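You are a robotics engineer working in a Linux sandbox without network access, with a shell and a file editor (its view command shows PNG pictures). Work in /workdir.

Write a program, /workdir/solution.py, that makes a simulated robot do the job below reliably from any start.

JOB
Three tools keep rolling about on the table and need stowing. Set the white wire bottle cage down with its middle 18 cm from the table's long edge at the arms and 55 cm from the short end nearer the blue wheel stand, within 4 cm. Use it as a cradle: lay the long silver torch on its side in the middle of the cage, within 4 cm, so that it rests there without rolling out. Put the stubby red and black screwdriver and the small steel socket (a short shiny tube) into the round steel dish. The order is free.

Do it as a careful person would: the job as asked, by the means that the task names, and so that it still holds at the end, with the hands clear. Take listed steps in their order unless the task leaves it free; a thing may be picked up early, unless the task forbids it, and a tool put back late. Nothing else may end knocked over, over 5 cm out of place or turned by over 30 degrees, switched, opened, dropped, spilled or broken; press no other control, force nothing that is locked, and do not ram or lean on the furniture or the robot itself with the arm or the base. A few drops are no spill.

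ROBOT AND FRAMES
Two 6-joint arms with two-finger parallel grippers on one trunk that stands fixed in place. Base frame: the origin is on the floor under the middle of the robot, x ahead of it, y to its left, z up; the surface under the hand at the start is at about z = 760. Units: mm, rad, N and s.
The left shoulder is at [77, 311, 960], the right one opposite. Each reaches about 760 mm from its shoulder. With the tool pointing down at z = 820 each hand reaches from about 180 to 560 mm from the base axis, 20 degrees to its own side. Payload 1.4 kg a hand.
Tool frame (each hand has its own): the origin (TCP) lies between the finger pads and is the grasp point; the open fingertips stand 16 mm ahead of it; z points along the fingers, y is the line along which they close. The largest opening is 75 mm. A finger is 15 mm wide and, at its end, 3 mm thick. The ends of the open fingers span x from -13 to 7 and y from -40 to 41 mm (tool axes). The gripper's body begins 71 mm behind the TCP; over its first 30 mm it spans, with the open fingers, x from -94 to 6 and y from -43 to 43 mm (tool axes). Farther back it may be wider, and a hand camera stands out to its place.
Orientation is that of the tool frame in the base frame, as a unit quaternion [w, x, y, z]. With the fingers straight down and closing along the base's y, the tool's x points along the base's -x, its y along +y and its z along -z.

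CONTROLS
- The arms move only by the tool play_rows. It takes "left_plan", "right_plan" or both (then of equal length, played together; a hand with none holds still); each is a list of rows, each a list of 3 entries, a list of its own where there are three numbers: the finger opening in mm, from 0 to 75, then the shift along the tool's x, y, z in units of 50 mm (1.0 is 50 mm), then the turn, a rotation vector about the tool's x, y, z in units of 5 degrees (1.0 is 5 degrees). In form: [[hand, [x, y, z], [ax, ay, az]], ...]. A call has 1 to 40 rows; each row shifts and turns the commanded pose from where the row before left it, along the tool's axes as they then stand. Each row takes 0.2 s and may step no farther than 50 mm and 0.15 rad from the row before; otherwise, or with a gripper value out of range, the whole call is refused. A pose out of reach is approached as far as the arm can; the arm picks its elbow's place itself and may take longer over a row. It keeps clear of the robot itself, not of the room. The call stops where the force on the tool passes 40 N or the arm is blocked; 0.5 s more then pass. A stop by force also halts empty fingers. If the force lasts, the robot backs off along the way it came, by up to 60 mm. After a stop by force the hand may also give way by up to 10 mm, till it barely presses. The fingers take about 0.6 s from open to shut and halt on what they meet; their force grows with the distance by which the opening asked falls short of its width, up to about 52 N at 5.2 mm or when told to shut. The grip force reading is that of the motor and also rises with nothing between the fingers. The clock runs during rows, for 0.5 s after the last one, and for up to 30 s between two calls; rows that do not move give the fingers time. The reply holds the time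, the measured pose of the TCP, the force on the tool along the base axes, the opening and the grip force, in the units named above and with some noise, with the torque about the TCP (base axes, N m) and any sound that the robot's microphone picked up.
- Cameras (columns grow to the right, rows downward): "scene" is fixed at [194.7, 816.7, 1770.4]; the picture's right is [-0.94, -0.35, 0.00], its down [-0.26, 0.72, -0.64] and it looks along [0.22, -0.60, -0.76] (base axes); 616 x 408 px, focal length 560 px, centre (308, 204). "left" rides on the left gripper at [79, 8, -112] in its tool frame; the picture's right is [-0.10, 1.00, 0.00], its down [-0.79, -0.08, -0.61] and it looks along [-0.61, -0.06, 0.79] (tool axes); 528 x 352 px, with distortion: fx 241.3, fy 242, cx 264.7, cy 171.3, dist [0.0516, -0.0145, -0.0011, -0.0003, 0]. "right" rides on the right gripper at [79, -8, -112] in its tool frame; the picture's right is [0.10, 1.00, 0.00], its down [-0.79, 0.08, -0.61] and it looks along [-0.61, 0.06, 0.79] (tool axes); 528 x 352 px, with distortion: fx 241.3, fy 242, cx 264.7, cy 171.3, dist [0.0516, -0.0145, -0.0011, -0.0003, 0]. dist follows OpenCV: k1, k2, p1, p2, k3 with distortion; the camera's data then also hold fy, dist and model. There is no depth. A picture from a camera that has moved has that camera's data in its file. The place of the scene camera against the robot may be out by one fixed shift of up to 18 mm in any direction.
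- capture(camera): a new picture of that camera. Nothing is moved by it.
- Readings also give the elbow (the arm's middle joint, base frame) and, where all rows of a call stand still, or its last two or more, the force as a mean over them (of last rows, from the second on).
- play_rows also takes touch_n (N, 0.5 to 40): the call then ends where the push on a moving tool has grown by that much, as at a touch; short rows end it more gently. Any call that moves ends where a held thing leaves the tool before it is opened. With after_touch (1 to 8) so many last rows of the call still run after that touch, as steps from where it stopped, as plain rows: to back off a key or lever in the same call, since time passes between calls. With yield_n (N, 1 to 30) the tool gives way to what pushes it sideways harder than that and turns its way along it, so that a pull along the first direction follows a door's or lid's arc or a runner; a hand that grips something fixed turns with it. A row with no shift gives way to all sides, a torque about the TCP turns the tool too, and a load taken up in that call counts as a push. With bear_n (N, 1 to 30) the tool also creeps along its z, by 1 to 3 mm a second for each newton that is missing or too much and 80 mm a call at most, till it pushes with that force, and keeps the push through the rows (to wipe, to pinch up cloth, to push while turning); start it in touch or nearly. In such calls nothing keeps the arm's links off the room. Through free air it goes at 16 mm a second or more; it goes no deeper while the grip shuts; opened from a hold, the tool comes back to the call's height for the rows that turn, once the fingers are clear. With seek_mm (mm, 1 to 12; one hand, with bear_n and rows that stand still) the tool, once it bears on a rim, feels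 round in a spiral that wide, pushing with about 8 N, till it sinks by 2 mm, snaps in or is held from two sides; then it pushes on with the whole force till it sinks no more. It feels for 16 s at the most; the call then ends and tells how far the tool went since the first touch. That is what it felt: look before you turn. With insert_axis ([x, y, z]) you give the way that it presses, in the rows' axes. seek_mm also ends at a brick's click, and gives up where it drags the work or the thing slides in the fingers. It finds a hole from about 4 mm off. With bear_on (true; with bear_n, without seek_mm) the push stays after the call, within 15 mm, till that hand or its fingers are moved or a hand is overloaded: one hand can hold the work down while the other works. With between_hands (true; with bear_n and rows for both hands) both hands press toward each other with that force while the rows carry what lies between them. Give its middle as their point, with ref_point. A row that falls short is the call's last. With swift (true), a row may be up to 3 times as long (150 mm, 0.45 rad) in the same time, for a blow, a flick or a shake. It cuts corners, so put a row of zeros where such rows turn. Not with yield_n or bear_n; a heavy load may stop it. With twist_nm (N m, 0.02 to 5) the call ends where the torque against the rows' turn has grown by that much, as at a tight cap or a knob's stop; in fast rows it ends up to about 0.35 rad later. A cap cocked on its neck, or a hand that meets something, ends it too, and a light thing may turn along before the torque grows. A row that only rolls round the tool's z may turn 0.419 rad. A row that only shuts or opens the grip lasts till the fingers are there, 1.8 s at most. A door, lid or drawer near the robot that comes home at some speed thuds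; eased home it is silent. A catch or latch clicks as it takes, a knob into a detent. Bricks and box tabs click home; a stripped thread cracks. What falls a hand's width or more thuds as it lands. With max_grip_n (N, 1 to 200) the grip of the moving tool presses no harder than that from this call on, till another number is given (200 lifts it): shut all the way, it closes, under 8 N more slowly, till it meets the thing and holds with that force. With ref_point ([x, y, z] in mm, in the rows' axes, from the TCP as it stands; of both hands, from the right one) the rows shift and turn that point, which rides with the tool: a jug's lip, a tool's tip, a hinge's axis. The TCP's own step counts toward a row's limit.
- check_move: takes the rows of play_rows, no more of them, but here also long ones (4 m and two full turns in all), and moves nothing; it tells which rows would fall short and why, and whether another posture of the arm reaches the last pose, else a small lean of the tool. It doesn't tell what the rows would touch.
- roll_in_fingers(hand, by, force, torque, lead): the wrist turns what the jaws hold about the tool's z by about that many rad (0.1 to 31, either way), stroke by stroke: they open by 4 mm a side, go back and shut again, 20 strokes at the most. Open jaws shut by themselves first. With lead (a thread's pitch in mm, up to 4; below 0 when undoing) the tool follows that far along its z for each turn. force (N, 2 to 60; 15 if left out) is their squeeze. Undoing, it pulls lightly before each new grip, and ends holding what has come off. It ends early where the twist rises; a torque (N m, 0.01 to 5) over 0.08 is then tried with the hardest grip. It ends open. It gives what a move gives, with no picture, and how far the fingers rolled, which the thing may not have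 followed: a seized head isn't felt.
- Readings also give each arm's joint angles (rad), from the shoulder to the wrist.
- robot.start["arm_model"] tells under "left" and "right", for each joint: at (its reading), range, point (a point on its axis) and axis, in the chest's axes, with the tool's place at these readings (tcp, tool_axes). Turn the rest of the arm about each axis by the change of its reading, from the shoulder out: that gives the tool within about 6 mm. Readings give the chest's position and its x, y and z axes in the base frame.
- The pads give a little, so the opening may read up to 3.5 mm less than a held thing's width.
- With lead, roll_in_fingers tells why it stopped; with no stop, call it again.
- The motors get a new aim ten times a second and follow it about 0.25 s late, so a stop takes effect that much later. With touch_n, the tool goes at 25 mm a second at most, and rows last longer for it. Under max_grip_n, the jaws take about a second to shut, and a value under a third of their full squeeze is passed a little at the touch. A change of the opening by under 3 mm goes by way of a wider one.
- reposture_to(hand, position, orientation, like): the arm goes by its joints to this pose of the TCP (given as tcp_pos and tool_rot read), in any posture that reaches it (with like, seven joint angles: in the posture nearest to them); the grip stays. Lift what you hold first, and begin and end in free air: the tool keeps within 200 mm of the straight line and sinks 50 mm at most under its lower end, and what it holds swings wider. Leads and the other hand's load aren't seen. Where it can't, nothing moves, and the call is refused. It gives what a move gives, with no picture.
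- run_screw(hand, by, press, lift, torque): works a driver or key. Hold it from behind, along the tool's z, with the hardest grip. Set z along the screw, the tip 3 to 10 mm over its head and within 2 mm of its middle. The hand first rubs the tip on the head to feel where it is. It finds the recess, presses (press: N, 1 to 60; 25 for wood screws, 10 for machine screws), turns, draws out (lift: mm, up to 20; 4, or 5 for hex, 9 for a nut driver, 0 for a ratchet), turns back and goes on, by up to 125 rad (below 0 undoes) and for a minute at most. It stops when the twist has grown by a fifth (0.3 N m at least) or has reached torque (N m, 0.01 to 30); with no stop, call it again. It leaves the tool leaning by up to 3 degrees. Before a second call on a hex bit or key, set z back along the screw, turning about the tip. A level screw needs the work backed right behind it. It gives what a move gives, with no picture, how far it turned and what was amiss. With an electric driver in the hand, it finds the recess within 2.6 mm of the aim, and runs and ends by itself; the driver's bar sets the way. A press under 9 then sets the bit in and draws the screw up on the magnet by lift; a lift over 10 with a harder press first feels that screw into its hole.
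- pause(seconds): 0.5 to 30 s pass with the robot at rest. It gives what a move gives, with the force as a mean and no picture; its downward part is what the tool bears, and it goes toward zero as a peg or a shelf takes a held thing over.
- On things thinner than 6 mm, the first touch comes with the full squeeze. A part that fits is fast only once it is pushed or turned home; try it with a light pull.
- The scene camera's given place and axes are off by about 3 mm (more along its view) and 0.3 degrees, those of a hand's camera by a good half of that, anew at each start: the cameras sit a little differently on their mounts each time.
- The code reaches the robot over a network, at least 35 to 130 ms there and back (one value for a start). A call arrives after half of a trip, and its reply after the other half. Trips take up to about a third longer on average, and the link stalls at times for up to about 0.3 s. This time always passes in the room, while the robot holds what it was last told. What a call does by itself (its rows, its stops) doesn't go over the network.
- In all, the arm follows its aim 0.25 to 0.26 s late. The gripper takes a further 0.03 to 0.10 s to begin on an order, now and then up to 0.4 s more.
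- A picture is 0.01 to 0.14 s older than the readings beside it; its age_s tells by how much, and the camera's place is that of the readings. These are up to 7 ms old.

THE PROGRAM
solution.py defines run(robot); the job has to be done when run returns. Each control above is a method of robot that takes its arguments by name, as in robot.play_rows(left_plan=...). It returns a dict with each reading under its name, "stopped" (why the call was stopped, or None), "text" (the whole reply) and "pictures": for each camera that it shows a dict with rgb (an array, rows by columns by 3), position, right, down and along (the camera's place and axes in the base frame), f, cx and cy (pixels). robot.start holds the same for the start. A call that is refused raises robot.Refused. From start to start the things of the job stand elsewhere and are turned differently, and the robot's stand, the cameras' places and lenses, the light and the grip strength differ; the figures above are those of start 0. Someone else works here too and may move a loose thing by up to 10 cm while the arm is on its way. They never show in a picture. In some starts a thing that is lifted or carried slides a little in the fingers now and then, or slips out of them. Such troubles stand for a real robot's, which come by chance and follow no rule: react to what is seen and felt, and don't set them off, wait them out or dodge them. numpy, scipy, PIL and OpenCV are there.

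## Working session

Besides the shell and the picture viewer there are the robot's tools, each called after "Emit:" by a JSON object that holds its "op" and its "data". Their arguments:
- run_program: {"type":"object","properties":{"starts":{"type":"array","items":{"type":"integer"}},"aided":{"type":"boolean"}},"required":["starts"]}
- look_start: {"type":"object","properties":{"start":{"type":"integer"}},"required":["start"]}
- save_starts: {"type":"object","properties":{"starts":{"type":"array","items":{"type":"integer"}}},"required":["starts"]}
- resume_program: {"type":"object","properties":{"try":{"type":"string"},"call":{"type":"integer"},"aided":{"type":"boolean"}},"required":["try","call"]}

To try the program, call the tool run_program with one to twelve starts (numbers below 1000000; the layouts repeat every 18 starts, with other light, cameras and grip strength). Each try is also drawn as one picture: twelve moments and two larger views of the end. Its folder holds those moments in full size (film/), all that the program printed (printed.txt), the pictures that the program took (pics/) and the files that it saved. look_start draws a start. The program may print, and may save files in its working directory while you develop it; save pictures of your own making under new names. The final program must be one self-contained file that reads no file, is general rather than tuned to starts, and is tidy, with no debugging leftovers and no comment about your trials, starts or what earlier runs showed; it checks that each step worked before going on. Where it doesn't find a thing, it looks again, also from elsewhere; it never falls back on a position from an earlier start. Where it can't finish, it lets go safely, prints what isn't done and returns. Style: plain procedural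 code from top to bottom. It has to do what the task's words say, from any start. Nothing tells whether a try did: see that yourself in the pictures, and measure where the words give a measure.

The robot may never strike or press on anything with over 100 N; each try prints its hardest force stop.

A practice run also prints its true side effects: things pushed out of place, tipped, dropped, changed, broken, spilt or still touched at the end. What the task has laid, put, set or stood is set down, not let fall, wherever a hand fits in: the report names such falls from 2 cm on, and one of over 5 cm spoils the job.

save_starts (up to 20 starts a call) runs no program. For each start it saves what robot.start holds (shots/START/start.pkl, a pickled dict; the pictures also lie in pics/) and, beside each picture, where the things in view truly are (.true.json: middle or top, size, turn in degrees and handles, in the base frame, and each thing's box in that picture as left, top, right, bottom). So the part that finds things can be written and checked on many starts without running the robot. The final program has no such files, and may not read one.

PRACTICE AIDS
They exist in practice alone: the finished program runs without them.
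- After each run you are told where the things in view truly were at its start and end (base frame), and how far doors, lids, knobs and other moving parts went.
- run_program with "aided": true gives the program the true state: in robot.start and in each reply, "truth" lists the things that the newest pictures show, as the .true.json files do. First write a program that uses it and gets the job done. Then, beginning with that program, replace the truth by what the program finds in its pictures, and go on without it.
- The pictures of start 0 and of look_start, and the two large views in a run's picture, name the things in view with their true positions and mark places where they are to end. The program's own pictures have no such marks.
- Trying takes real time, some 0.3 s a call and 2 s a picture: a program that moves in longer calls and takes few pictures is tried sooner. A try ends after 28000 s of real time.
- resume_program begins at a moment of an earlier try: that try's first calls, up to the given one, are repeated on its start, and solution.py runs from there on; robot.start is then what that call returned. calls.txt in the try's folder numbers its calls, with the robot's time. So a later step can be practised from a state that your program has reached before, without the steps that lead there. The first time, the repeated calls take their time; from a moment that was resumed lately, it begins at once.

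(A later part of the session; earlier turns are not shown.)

View /workdir/v/a.png

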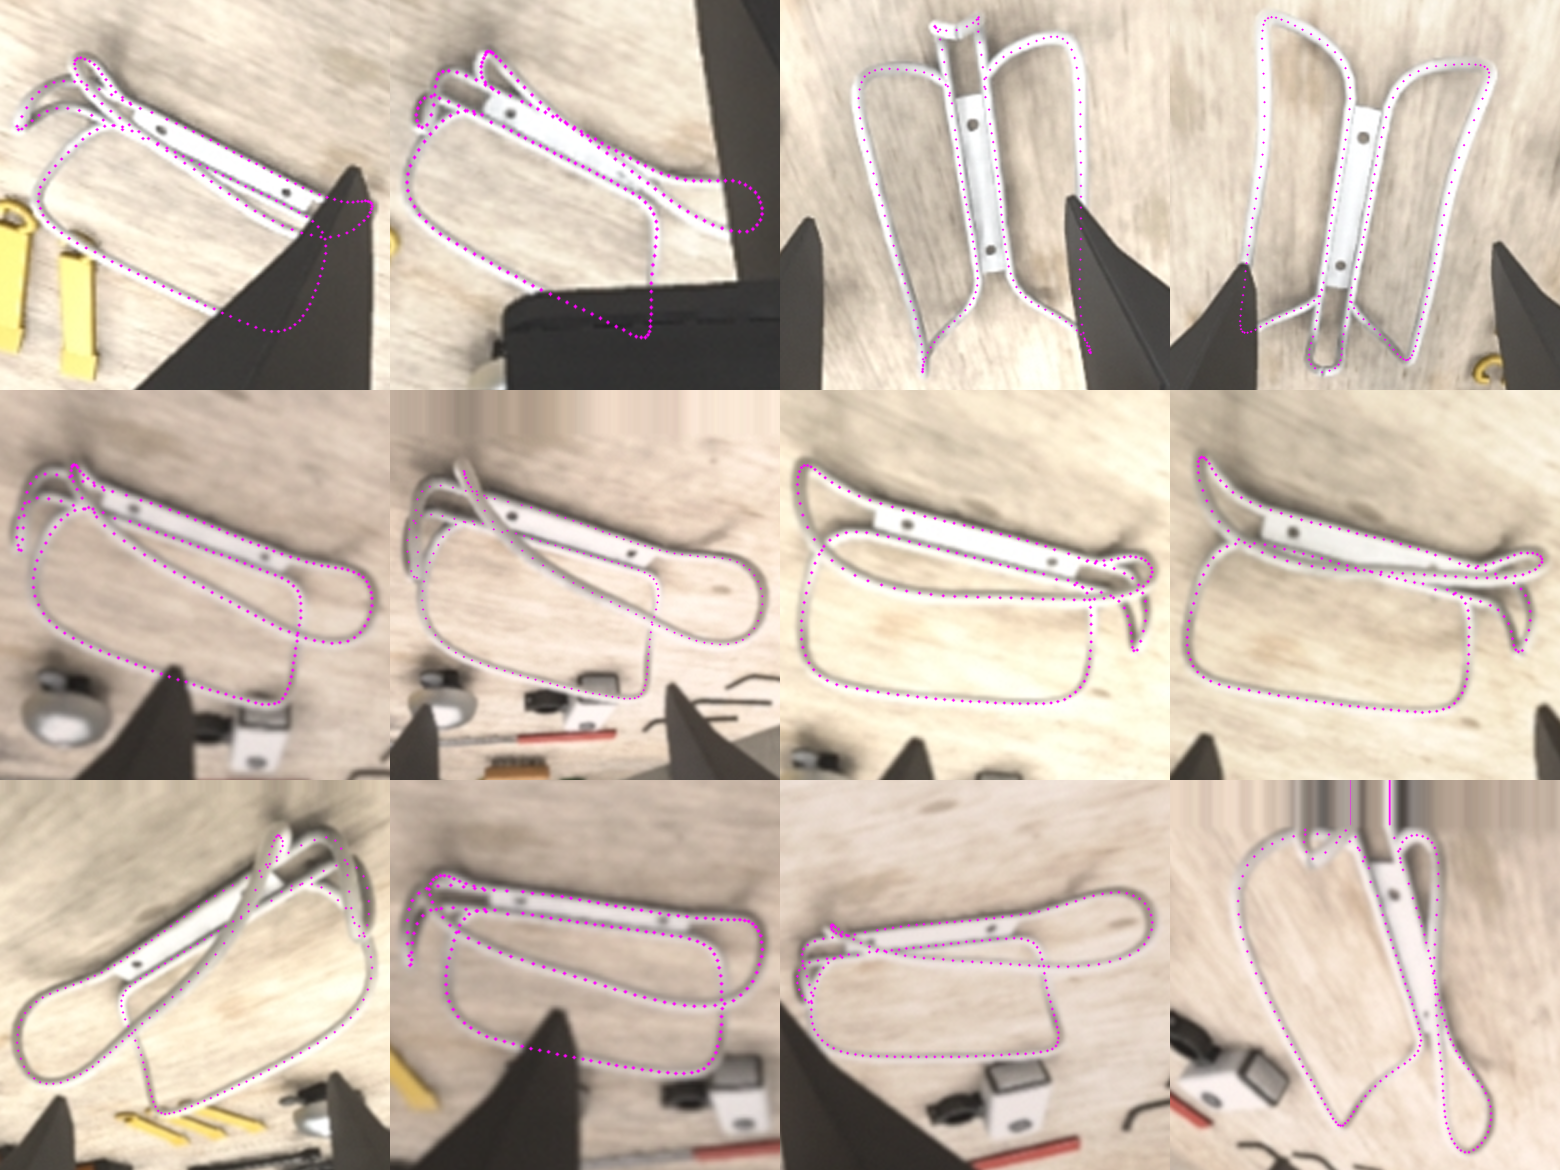

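```bash
cd /workdir && ls && wc -l src/*.py devsrc/*.py
```

```text
ba.py
build.sh
calls.py
cam0.py
data
dev.py
devsrc
ex1.py
ex2.py
ex_common.py
fitcage.py
fitoff.py
k0.py
lib0.py
mkdata.py
montage.py
pics
runs
shots
show.py
solution.py
src
start0
sub.py
t.py
t_avg.py
t_cagefit.py
t_crop.py
t_cue.py
t_det.py
t_feat.py
t_gauge.py
t_lag.py
t_learn.py
t_map.py
t_plan.py
t_stat.py
t_sum.py
t_table.py
t_worst.py
truth.py
v
vol.py
  103 src/a_head.py
   54 src/b_cam.py
   58 src/c_table.py
  232 src/d_map.py
   77 src/e_body.py
   73 src/f_shapes.py
  239 src/g_plan.py
  162 src/h_move.py
  191 src/i_see.py
  159 src/k_jobs.py
   12 devsrc/collect.py
   30 devsrc/log.py
   17 devsrc/stub.py
 1407 total
```

```bash
cd /workdir && cat src/a_head.py src/b_cam.py src/c_table.py
```

```text
"""Stow three tools: the torch in the bottle cage, the screwdriver and the socket in the dish.

Lengths are in mm and angles in rad, in the robot's base frame unless said otherwise.
A pose is a pair (position, rotation matrix).
"""
import cv2
import numpy as np
from scipy.interpolate import CubicSpline
from scipy.ndimage import map_coordinates
from scipy.optimize import minimize
from scipy.spatial import cKDTree
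from scipy.spatial.transform import Rotation

X, Y, Z = np.eye(3)
TABLE_Z = 760.0
GOAL_FROM_END, GOAL_FROM_EDGE = 550.0, 180.0

STATE = {}


# ---------------------------------------------------------------- kinematics

SIDE = {"left": 1.0, "right": -1.0}
DOWN = np.diag([-1.0, 1.0, -1.0])
UPPER_ARM, FOREARM, FOREARM_BEND, WRIST_LINK = 264.0, np.hypot(245, 60), np.arctan2(60, 245), 74.0
WRIST_TO_TCP = np.array([44.0, 0.0, 166.3])
JOINT_LOW = np.array([-2.583, -1.535, 0.035, -1.535, 0.035, -2.059])
JOINT_HIGH = np.array([3.019, 2.059, 3.054, 1.535, 3.106, 2.059])
READ_ROOT = {hand: (np.array([60.0, 300.0 * side, 960.0]), np.eye(3)) for hand, side in SIDE.items()}
TRUE_ROOT = dict(READ_ROOT)


def turn(axis, angle):
    return cv2.Rodrigues(np.asarray(axis, float) * angle)[0]


def rotvec(rot):
    return Rotation.from_matrix(rot).as_rotvec()


def unit(v):
    return v / np.linalg.norm(v)


def heading(v):
    return np.arctan2(v[1], v[0])


def compose(a, b):
    return a[0] + a[1] @ b[0], a[1] @ b[1]


def inverse(a):
    return -a[1].T @ a[0], a[1].T


def carry(pose, points):
    return points @ pose[1].T + pose[0]


def shifted(pose, shift):
    return pose[0] + shift, pose[1]


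def lying(x, y, yaw):
    return np.array([x, y, TABLE_Z]), turn(Z, yaw)


def arm_points(hand, q, root=None):
    """Shoulder, elbow, end of the forearm and wrist centre."""
    fore, pitch = q[1] + q[2] - FOREARM_BEND, q[1] + q[2] + q[3] - np.pi
    links = np.array([[20.0, 0, 0],
                      [UPPER_ARM * np.sin(q[1]), 0, UPPER_ARM * np.cos(q[1])],
                      [FOREARM * np.sin(fore), 0, FOREARM * np.cos(fore)],
                      [-WRIST_LINK * np.sin(pitch), 0, -WRIST_LINK * np.cos(pitch)]])
    return carry(root or TRUE_ROOT[hand], np.cumsum(links, axis=0) @ turn(Z, SIDE[hand] * q[0]))


def forward(hand, q, root=None):
    s, root = SIDE[hand], root or TRUE_ROOT[hand]
    rot = (root[1] @ turn(Z, -s * q[0]) @ turn(Y, q[1] + q[2] + q[3] - np.pi)
           @ turn(X, s * (q[4] - np.pi / 2)) @ turn(Z, s * q[5]) @ DOWN)
    return arm_points(hand, q, root)[-1] + rot @ WRIST_TO_TCP, rot


def solve_joints(hand, pose, root=None):
    """Joint angles for a tool pose, whatever their limits; None beyond the arm's length."""
    s, pose = SIDE[hand], compose(inverse(root or TRUE_ROOT[hand]), pose)
    wrist = pose[0] - pose[1] @ WRIST_TO_TCP
    yaw = heading(wrist)
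    m = turn(Z, -yaw) @ pose[1] @ DOWN
    pitch = np.arctan2(m[0, 2], m[2, 2])
    out = np.hypot(wrist[0], wrist[1]) - 20 + WRIST_LINK * np.sin(pitch)
    up = wrist[2] + WRIST_LINK * np.cos(pitch)
    cosine = (out ** 2 + up ** 2 - UPPER_ARM ** 2 - FOREARM ** 2) / (2 * UPPER_ARM * FOREARM)
    if abs(cosine) > 1:
        return None
    bend = np.arccos(cosine)
    shoulder = np.arctan2(out, up) - np.arctan2(FOREARM * np.sin(bend), UPPER_ARM + FOREARM * cosine)
    elbow = bend + FOREARM_BEND
    return np.array([-s * yaw, shoulder, elbow, pitch + np.pi - shoulder - elbow,
                     np.pi / 2 - s * np.arcsin(np.clip(m[1, 2], -1, 1)), s * np.arctan2(m[1, 0], m[1, 1])])


# ---------------------------------------------------------------- pictures

def lens(picture):
    matrix = np.array([[picture["f"], 0, picture["cx"]],
                       [0, picture.get("fy", picture["f"]), picture["cy"]], [0, 0, 1.0]])
    return {"matrix": matrix, "dist": np.array(picture.get("dist", np.zeros(5)), float),
            "shape": np.shape(picture["rgb"])[:2]}


def project(view, points):
    return pixels_of(view, (points - view["pose"][0]) @ view["pose"][1])


def pixels_of(view, local):
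    """Pixels of points in the camera's axes; those behind or far beside it land outside the picture."""
    depth = np.maximum(local[..., 2], 1e-3)
    x, y = np.clip(local[..., 0] / depth, -1.6, 1.6), np.clip(local[..., 1] / depth, -1.6, 1.6)
    k1, k2, p1, p2, k3 = view["dist"].tolist()
    r2 = x * x + y * y
    gain = 1 + r2 * (k1 + r2 * (k2 + r2 * k3))
    u = x * gain + 2 * p1 * x * y + p2 * (r2 + 2 * x * x)
    v = y * gain + 2 * p2 * x * y + p1 * (r2 + 2 * y * y)
    (fx, _, cx), (_, fy, cy), _ = view["matrix"].tolist()
    return np.stack([fx * u + cx, fy * v + cy], -1)


def rays(view, pixels):
    flat = cv2.undistortPoints(np.asarray(pixels, float).reshape(-1, 1, 2), view["matrix"], view["dist"])
    return np.c_[flat.reshape(-1, 2), np.ones(len(flat))]


def on_table(pose, local_rays):
    """Where rays from a camera at this pose meet the plane of the table top."""
    d = local_rays @ pose[1].T
    return pose[0][:2] + d[:, :2] * ((TABLE_Z - pose[0][2]) / np.minimum(d[:, 2], -1e-3))[:, None]


def level_grid(corner, size, step, z=TABLE_Z):
    xs, ys = corner[0] + step * np.arange(size[0]), corner[1] + step * np.arange(size[1])
    return np.stack(np.broadcast_arrays(xs[None, :], ys[:, None], z), -1)


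def sample(image, pixels):
    return cv2.remap(image, pixels.astype(np.float32), None, cv2.INTER_LINEAR)


def blur(image, sigma):
    return cv2.GaussianBlur(image, (0, 0), sigma)


def disc(radius):
    return cv2.getStructuringElement(cv2.MORPH_ELLIPSE, (2 * radius + 1, 2 * radius + 1))


# ---------------------------------------------------------------- the table

def bright_edges(view):
    """Points on the table's plane where something darker borders on the light top, and their normals."""
    grid = level_grid((-500, -1100), (540, 640), 4.0)
    pixels = project(view, grid)
    seen = cv2.erode(sample(np.ones(view["grey"].shape, np.float32), pixels), disc(4)) > 0.99
    light = blur(sample(np.log(view["grey"] + 10), pixels), 1.0)
    gx, gy = cv2.Sobel(light, -1, 1, 0), cv2.Sobel(light, -1, 0, 1)
    edge = cv2.Canny((gx * 1000).astype(np.int16), (gy * 1000).astype(np.int16), 120, 240, L2gradient=True)
    top = np.log(np.percentile(view["grey"], 85) + 10)
    keep = (edge > 0) & seen & (cv2.dilate(light, disc(3)) > top - 0.3)
    normals = np.c_[gx[keep], gy[keep]]
    return grid[keep][:, :2], normals / np.linalg.norm(normals, axis=1, keepdims=True)


def best_line(points, normals, normal, low, high):
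    """Offset and members of the best filled line with this normal."""
    offset = points @ normal
    facing = normals @ normal > 0.97
    count, bins = np.histogram(offset[facing], np.arange(low, high, 2.0))
    best = bins[np.convolve(count, [1, 2, 2, 1], "same").argmax()]
    return facing & (np.abs(offset - best) < 4.5)


def find_corners(view):
    """Corners of the long edge at the arms, each as (point, along the edge, into the table)."""
    points, normals = bright_edges(view)
    tried = [np.array([np.cos(a), np.sin(a)]) for a in np.radians(np.arange(-100, 100, 0.5))]
    front = max((best_line(points, normals, n, 80, 700) for n in tried), key=np.sum)
    if front.sum() < 50:
        return []
    middle = points[front].mean(0)
    inward = np.linalg.svd(points[front] - middle, full_matrices=False)[2][1]
    inward = inward * np.sign(inward @ middle)
    depth = (points - middle) @ inward
    corners = []
    for along in (np.array([inward[1], -inward[0]]), np.array([-inward[1], inward[0]])):
        last = np.percentile(points[front] @ along, 3)
        near = (depth > 0) & (depth < 450)
        end = best_line(points[near], normals[near], along, last - 500, last + 20)
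        if end.sum() >= 15 and depth[near][end].min() < 60:
            corner = middle + along * np.median((points[near][end] - middle) @ along)
            corners.append((corner, along, inward))
    return corners


def inside_table(points):
    """How far points lie inside the two edges at the known corner."""
    corner, along, inward = STATE["table"]
    return np.minimum((points[..., :2] - corner) @ along, (points[..., :2] - corner) @ inward)


def table_point(from_end, from_edge):
    corner, along, inward = STATE["table"]
    return corner + from_end * along + from_edge * inward
```

```bash
cd /workdir && cat src/d_map.py src/e_body.py src/f_shapes.py
```

```text
# ---------------------------------------------------------------- self-calibration on the wood grain
#
# The joints read some degrees off and the scene camera stands off its given place. Matching the
# grain of the table top between pictures tells where each picture was truly taken from.

GRAIN_CORNER, GRAIN_SIZE, GRAIN_STEP = np.array([40.0, -680.0]), (540, 850), 2.0
PATCH = 12
SCENE_DOUBT = np.array([12.0, 12.0, 12.0, 0.006, 0.006, 0.006])
JOINT_PLAY = np.radians([0.15, 0.2, 0.2, 0.25, 0.25, 0.25])
# An arm's errors: its six joints, the shift of its camera, and the shift and the tilt of its root.
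ARM_DOUBT = np.r_[np.radians([0.4, 0.5, 0.4, 3.0, 3.0, 3.0]), 1.8, 1.8, 1.0, 20.0, 20.0, 20.0, 0.005, 0.005]
ARM_USUAL = np.r_[np.zeros(13), -0.015]
TRIMMED_AT, TRIM_DOUBT = np.array([0.0, 0.0, 2.0, 1.14, np.pi / 2, 0.0]), 2.5


def sag(q):
    upper, fore = np.sin(q[1]), np.sin(q[1] + q[2] - FOREARM_BEND)
    return np.array([0, 0.009 * upper + 0.005 * fore, 0.007 * fore, 0, 0, 0])


def root_pose(hand, errors):
    return READ_ROOT[hand][0] + errors[9:12], turn([errors[12], errors[13], 0], 1.0)


def camera_pose(view, errors):
    """Pose of a camera, given the errors of its arm or of its own place and turn."""
    hand = view["camera"]
    if hand == "scene":
        return view["given"][0] + errors[:3], turn(errors[3:6], 1.0) @ view["given"][1]
    tool = forward(hand, view["joints"] + errors[:6], root_pose(hand, errors))
    return compose(tool, shifted(STATE["mount"][hand], errors[6:9]))


def trim_miss(hand, errors):
    """How far the TCP lies from its reading in the middle of the arm's range, where it is trimmed to be right."""
    true = forward(hand, TRIMMED_AT + sag(TRIMMED_AT) + errors[:6], root_pose(hand, errors))
    return true[0] - forward(hand, TRIMMED_AT, READ_ROOT[hand])[0]


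def wood_grain(view):
    """Top view of the grain at even contrast, and the mask of the bare wood."""
    grid = level_grid(GRAIN_CORNER, GRAIN_SIZE, GRAIN_STEP)
    pixels = project(view, grid)
    height = view["pose"][0][2] - TABLE_Z
    distance = np.linalg.norm(grid - view["pose"][0], axis=-1)
    light = np.log(view["grey"] + 10)
    light = sample(blur(light, 0.9) if height < 300 else light, pixels)
    wood = (sample(view["free"], pixels) > 0.99) & (distance < 3.2 * height) & (inside_table(grid) > -10)
    if wood.sum() < 2000:
        return None, None
    wood &= light > np.percentile(light[wood], 70) - 0.6
    wood = cv2.erode(wood.astype(np.float32), disc(3))

    def mean(image, sigma):
        return blur(image * wood, sigma) / (blur(wood, sigma) + 1e-3)

    grain = (mean(light, 0.8) - mean(light, 4.0)) * wood
    return grain / np.sqrt(mean(grain ** 2, 6.0) + 0.004 ** 2), wood > 0


def match_grain(view, other, reach):
    """Rays to the same spots of the table in two views, or None."""
    share = cv2.blur((view["wood"] & other["wood"]).astype(np.float32), (2 * PATCH + 1,) * 2)
    spots = np.argwhere(share[PATCH:-PATCH:9, PATCH:-PATCH:9] > 0.65) * 9 + PATCH
    padded = np.pad(other["grain"], reach)
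    pairs = []
    for y, x in spots[::len(spots) // 250 + 1]:
        patch = view["grain"][y - PATCH:y + PATCH + 1, x - PATCH:x + PATCH + 1]
        area = padded[y - PATCH:y + PATCH + 2 * reach + 1, x - PATCH:x + PATCH + 2 * reach + 1]
        fit = cv2.matchTemplate(area, patch, cv2.TM_CCORR) / ((patch ** 2).sum() + 100)
        _, peak, _, (i, j) = cv2.minMaxLoc(fit)
        if peak > 0.33 and 0 < i < 2 * reach and 0 < j < 2 * reach:
            di = (fit[j, i + 1] - fit[j, i - 1]) / (4 * peak - 2 * fit[j, i + 1] - 2 * fit[j, i - 1] + 1e-6)
            dj = (fit[j + 1, i] - fit[j - 1, i]) / (4 * peak - 2 * fit[j + 1, i] - 2 * fit[j - 1, i] + 1e-6)
            pairs.append((x, y, x + i + di - reach, y + j + dj - reach))
    if len(pairs) < 15:
        return None
    pairs = np.array(pairs)
    agree = cv2.findHomography(pairs[:, :2], pairs[:, 2:], cv2.RANSAC, 0.9)[1].ravel() > 0
    if agree.sum() < max(15, 0.3 * len(pairs)):
        return None
    pairs = pairs[agree][::agree.sum() // 70 + 1]
    found = []
    for v, cells in ((view, pairs[:, :2]), (other, pairs[:, 2:])):
        points = np.c_[GRAIN_CORNER + GRAIN_STEP * cells, np.full(len(cells), TABLE_Z)]
        found.append(carry(inverse(v["grain pose"]), points))
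    return found


def link_view(index, reach):
    """Match a view with the scene picture and with the hand pictures that overlap it most."""
    views = STATE["views"]
    view = views[index]
    STATE["links"] = [link for link in STATE["links"] if link[0] != index]
    shared = [(view["wood"] & other["wood"]).sum() for other in views[1:index]]
    for k in [0] + list(np.argsort(shared)[::-1][:3] + 1):
        found = match_grain(view, views[k], reach)
        if found:
            STATE["links"].append((index, k, *found))


def adjust(rounds=2):
    """Least squares for the errors of both arms and of each view."""
    views, size = STATE["views"], len(ARM_DOUBT)
    x = np.concatenate([STATE["errors"][hand] for hand in SIDE] + [view["error"] for view in views])
    arms = {hand: np.arange(size) + k * size for k, hand in enumerate(SIDE)}
    doubt = np.r_[ARM_DOUBT, ARM_DOUBT, SCENE_DOUBT, np.tile(JOINT_PLAY, len(views) - 1)]
    usual = np.concatenate([ARM_USUAL, ARM_USUAL, np.zeros(6)] + [sag(view["joints"]) for view in views[1:]])
    prior, columns = np.eye(len(x)), [2 * size + np.arange(6)]
    for k, view in enumerate(views[1:], 1):
        prior[columns[0] + 6 * k, arms[view["camera"]][:6]] = -1
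        columns.append(np.r_[columns[0] + 6 * k, arms[view["camera"]][6:]])
    prior, usual = prior / doubt[:, None], usual / doubt

    def nudged(c):
        return x[c] + np.vstack([np.zeros(len(c)), 1e-5 * np.eye(len(c))])

    def add(both, values, weight):
        change = (values[1:] - values[0]) / 1e-5
        np.add.at(normal, np.ix_(both, both), (change * weight) @ change.T)
        np.add.at(slope, both, (change * weight) @ values[0])

    for _ in range(rounds):
        normal, slope = prior.T @ prior, prior.T @ (prior @ x - usual)
        for hand, c in arms.items():
            add(c, np.array([trim_miss(hand, errors) for errors in nudged(c)]), 1 / TRIM_DOUBT ** 2)
        poses = [[camera_pose(view, errors) for errors in nudged(c)] for view, c in zip(views, columns)]
        for a, b, rays_a, rays_b in STATE["links"]:
            hits_a = np.array([on_table(pose, rays_a).ravel() for pose in poses[a]])
            hits_b = np.array([on_table(pose, rays_b).ravel() for pose in poses[b]])
            misses = np.vstack([hits_a - hits_b[0], hits_a[0] - hits_b[1:]])
            blurring = 2.0 if b == 0 else np.repeat(np.hypot(rays_a[:, 2], rays_b[:, 2]), 2) / 350
            add(np.r_[columns[a], columns[b]], misses, 1 / (blurring ** 2 + misses[0] ** 2 / (1 + np.median(misses[0] ** 2))))
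        x = x - np.linalg.solve(normal, slope)
    for hand, c in arms.items():
        STATE["errors"][hand], TRUE_ROOT[hand] = x[c], root_pose(hand, x[c])
    for view, c in zip(views, columns):
        view["error"], view["pose"] = x[c][:6], camera_pose(view, x[c])


def lay_grain(view):
    view["grain"], view["wood"] = wood_grain(view)
    view["grain pose"] = view["pose"]
    return view["grain"] is not None


def calibrate_with(view):
    """Tie a hand picture to the earlier ones and renew what is known of that arm's errors."""
    if lay_grain(view):
        STATE["views"].append(view)
        for reach in (32, 10):
            link_view(len(STATE["views"]) - 1, reach)
            adjust()
            drift = np.linalg.norm(rotvec(view["pose"][1] @ view["grain pose"][1].T))
            if drift < 0.015 or not lay_grain(view):
                break
        if view["grain"] is None:
            STATE["views"].pop()
            STATE["links"] = [link for link in STATE["links"] if link[0] < len(STATE["views"])]
    STATE["offset"][view["camera"]] = view["error"] - sag(view["joints"])


def make_view(camera, picture):
    axes = np.array([picture["right"], picture["down"], picture["along"]], float).T
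    view = {"camera": camera, "rgb": np.asarray(picture["rgb"])}
    view["given"] = np.array(picture["position"], float), Rotation.from_matrix(axes).as_matrix()
    view.update(STATE["lens"].setdefault(camera, lens(picture)))
    view["grey"] = view["rgb"].astype(np.float32).mean(2)
    if camera == "scene":
        view["error"] = STATE["views"][0]["error"] if STATE["views"] else np.zeros(6)
        view["pose"] = camera_pose(view, view["error"])
    else:
        STATE["mount"].setdefault(camera, compose(inverse(read_pose(camera)), view["given"]))
        view["joints"] = solve_joints(camera, compose(view["given"], inverse(STATE["mount"][camera])), READ_ROOT[camera])
        if view["joints"] is None:
            view["joints"] = read_joints(camera)
        view["error"] = STATE["errors"][camera][:6] + sag(view["joints"])
        view["pose"] = camera_pose(view, np.r_[view["error"], STATE["errors"][camera][6:]])
    view["clear"] = unhidden(view)
    view["free"] = view["clear"] * masked(view, [carry(tool_pose(hand), part) for hand in SIDE for part in load_solids(hand)])
    return view


def masked(view, solids):
    """Mask of what some convex solids leave in view."""
    free = np.ones(view["shape"], np.float32)
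    for solid in solids:
        ahead = solid[carry(inverse(view["pose"]), solid)[:, 2] > 20]
        if len(ahead) > len(solid) / 2:
            cv2.fillConvexPoly(free, cv2.convexHull(project(view, ahead).astype(np.int32)), 0)
    return cv2.erode(free, disc(4), borderValue=0)


def own_solids(opening):
    """What a hand's camera sees of that hand."""
    return hand_solids(opening)[:3]


def slices(name, pose, swell=1.0):
    """A solid thing as convex parts."""
    points = carry(pose, SKIN[name] * [swell ** 0.3, swell, swell])
    return [points] if name == "dish" else [points[k:k + 24] for k in range(0, len(points) - 12, 12)]


def load_solids(hand):
    """Slices of the solid thing that a hand holds, in its tool's axes."""
    load = STATE["load"]
    if not load or load["hand"] != hand or load["name"] not in PROFILE:
        return []
    return slices(load["name"], load["grip"], 1.15)


def unhidden(view):
    """Mask of what the robot's own hands and arms leave in view."""
    solids = [box_corners(BEAM * [1, 0.1, 1]) + y * Y for y in np.arange(-387, 388, 86)]
    for hand in SIDE:
        if hand == view["camera"]:
            tool = forward(hand, view["joints"] + view["error"])
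            solids += [carry(tool, part) for part in own_solids(finger_gap(hand))]
        else:
            solids += [carry(tool_pose(hand), part) for part in hand_solids(finger_gap(hand))]
            solids += arm_solids(hand, true_joints(hand))
    return masked(view, solids)


def look(camera):
    view = make_view(camera, STATE["robot"].capture(camera=camera)["pictures"][camera])
    if camera in SIDE:
        calibrate_with(view)
    return view


# ---------------------------------------------------------------- the robot's body

FINGER_Z = np.array([-71.0, -53.0, -45.0, -36.0, -25.0, -12.0, 0.0, 16.0])
FINGER_BACK = np.array([-94.0, -94.0, -94.0, -64.0, -46.0, -32.0, -20.0, -7.0])
FINGER_THICK = np.array([25.0, 23.5, 20.0, 16.5, 12.0, 6.8, 4.8, 3.0])
FINGER_FRONT = 7.0
PALM = np.array([[-94.0, -46.0, -101.0], [7.0, 46.0, -58.0]])
MOTOR = np.array([[-78.0, -34.0, -215.0], [-10.0, 34.0, -101.0]])
CAMERA_ARM = np.array([[-10.0, -24.0, -146.0], [106.0, 24.0, -104.0]])
BEAM = np.array([[-95.0, -430.0, 806.0], [172.0, 430.0, 880.0]])
MAST = np.array([[-95.0, -45.0, 0.0], [0.0, 45.0, 2000.0]])


def read_pose(hand):
    reading = STATE["reading"]
    return (np.array(reading[hand + "_tcp_pos"], float),
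            Rotation.from_quat(np.roll(reading[hand + "_tool_rot"], -1)).as_matrix())


def read_joints(hand):
    return np.delete(STATE["reading"][hand + "_joint angles"], 2)


def true_joints(hand):
    return read_joints(hand) + STATE["offset"][hand] + sag(read_joints(hand))


def as_read(hand, q):
    return q - STATE["offset"][hand] - sag(q)


def tool_pose(hand):
    return forward(hand, true_joints(hand))


def finger_gap(hand):
    return STATE["reading"][hand + "_finger_gap"]


def box_corners(box):
    return np.array([[x, y, z] for x in box[:, 0] for y in box[:, 1] for z in box[:, 2]])


def box_distance(points, box):
    beyond = np.maximum(box[0] - points, points - box[1])
    return np.linalg.norm(np.maximum(beyond, 0), axis=-1) + np.minimum(beyond.max(-1), 0)


def hand_solids(opening):
    """Corner points of the two fingers, the palm, the motor and the camera, in tool axes."""
    front, inner = np.full(len(FINGER_Z), FINGER_FRONT), np.full(len(FINGER_Z), opening / 2)
    finger = np.vstack([np.c_[x, y, FINGER_Z] for x in (front, FINGER_BACK) for y in (inner, inner + FINGER_THICK)])
    return [finger, finger * [1, -1, 1], box_corners(PALM), box_corners(MOTOR), box_corners(CAMERA_ARM)]


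def arm_solids(hand, q):
    joints, cube = arm_points(hand, q), box_corners(np.array([[-42.0] * 3, [42.0] * 3]))
    return [np.vstack([a + cube, b + cube]) for a, b in zip(joints, joints[1:])]


def arm_balls(hand, q):
    """The arm's links as rows of (x, y, z, radius)."""
    joints = arm_points(hand, q)
    points = np.vstack([np.linspace(a, b, 5) for a, b in zip(joints, joints[1:])])
    return np.c_[points, np.full(len(points), 52.0)]


def hand_distance(points, opening):
    """Distance of points, in tool axes, from the hand."""
    x, y, z = points[:, 0], np.abs(points[:, 1]) - opening / 2, points[:, 2]
    beyond = np.c_[np.maximum(x - FINGER_FRONT, 0.7 * (np.interp(z, FINGER_Z, FINGER_BACK) - x)),
                   np.maximum(-y, 0.93 * (y - np.interp(z, FINGER_Z, FINGER_THICK))),
                   np.maximum(z - FINGER_Z[-1], FINGER_Z[0] - z)]
    finger = np.linalg.norm(np.maximum(beyond, 0), axis=1) + np.minimum(beyond.max(1), 0)
    return np.min([finger] + [box_distance(points, box) for box in (PALM, MOTOR, CAMERA_ARM)], axis=0)



# ---------------------------------------------------------------- the things
#
# The torch, the screwdriver and the socket have their own x along their axis, with the origin in
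# the middle. The cage and the dish have theirs on the table under their middle, with z up.

WIRE = 2.5
CAGE_WING = np.array([[-33, 6, 5], [-53, 11.7, 5], [-59.5, 25.6, 14], [-60.6, 37.8, 31.5], [-51.4, 40, 47],
                      [-30, 38.4, 56], [6, 35.8, 62], [41, 33.2, 65.5], [58, 35.4, 62], [69.3, 38.8, 43],
                      [71.5, 31, 21], [62, 14, 5.5], [39, 6, 3], [3, 6, 3], [-30, 6, 4]])
CAGE_TOE = np.array([[-45, 8, 4], [-57, 9, 4], [-67, 8, 14], [-71, 7, 27], [-71, 2, 42.0]])
DISH_FLOOR, DISH_FLOOR_RADIUS, DISH_RIM, DISH_RIM_RADIUS = 14.0, 62.0, 42.0, 73.5
PROFILE = {"torch": np.array([[-82, 14.5], [24, 14.5], [41, 22], [82, 22]]),
           "screwdriver": np.array([[-46, 6], [-43, 13], [-37, 17], [-20, 16.5], [-5, 12.5], [6, 13], [7, 2.7], [47, 2.7]]),
           "socket": np.array([[-14, 9.0], [14, 9]])}
RESTS = {"cage": [(np.zeros(3), np.eye(3))],
         "dish": [(np.zeros(3), np.eye(3))],
         "torch": [(19.6 * Z, turn(Y, -0.061))],
         "screwdriver": [(16.5 * Z, np.eye(3))],
         "socket": [(14 * Z, turn(Y, -np.pi / 2)), (9 * Z, np.eye(3))]}


def bent_wire(knots, step):
    """Points and directions along a wire and along its mirror image in y."""
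    length = np.r_[0, np.cumsum(np.linalg.norm(np.diff(knots, axis=0), axis=1))]
    curve, at = CubicSpline(length, knots), np.linspace(0, length[-1], int(length[-1] / step))
    return [np.vstack([part, part * [1, -1, 1]]) for part in (curve(at), curve(at, 1))]


def cage_wires(step):
    return [np.vstack(parts) for parts in zip(bent_wire(CAGE_WING, step), bent_wire(CAGE_TOE, step))]


def circle(radius, count):
    angles = np.arange(count) * 2 * np.pi / count
    return radius * np.c_[np.cos(angles), np.sin(angles), np.zeros(count)]


def skin(name):
    """Points on a thing's surface; on the cage, along the middle of its wires."""
    if name == "cage":
        return cage_wires(4.0)[0]
    if name == "dish":
        wall = np.linspace([DISH_FLOOR_RADIUS, DISH_FLOOR], [DISH_RIM_RADIUS, DISH_RIM], 3)
        return np.vstack([circle(radius, 90) + height * Z for radius, height in wall])
    along, radius = PROFILE[name].T
    return np.vstack([np.roll(circle(np.interp(x, along, radius), 12), 1, axis=1) + x * X
                      for x in np.linspace(along[0], along[-1], int(np.ptp(along) / 6) + 1)])


SKIN = {name: skin(name) for name in RESTS}


def resting(name, x, y, yaw, rest=0, floor=0.0):
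    return shifted(compose(lying(x, y, yaw), RESTS[name][rest]), floor * Z)


def stands_upright(pose):
    return abs(pose[1][2, 0]) > 0.7


def holds(name, pose):
    """Where a thing may be pinched: a point, the line through it that the fingers close on, how far
    ahead of the TCP that line is to lie, the width there, and a cost for a long lever."""
    if name == "cage":
        return [(carry(pose, np.array([x, side * (36.2 - 0.07 * x), 61 + 0.135 * x])),
                 pose[1] @ unit(np.array([1, -0.07 * side, 0.135])), 3.0, 2 * WIRE, 0.0)
                for x in (-12, 12) for side in (1, -1)]
    places = {"torch": [(-28.0, 6.0, 29.0, 0.0), (66.0, 2.0, 44.0, 0.1), (75.0, 2.0, 44.0, 0.4)],
              "screwdriver": [(-26.0, 5.0, 34.0, 0.0)],
              "socket": [(0.0, 7.0 if stands_upright(pose) else 10.0, 18.0, 0.0)]}[name]
    return [(pose[0] + at * pose[1][:, 0], pose[1][:, 0], *rest) for at, *rest in places]
```

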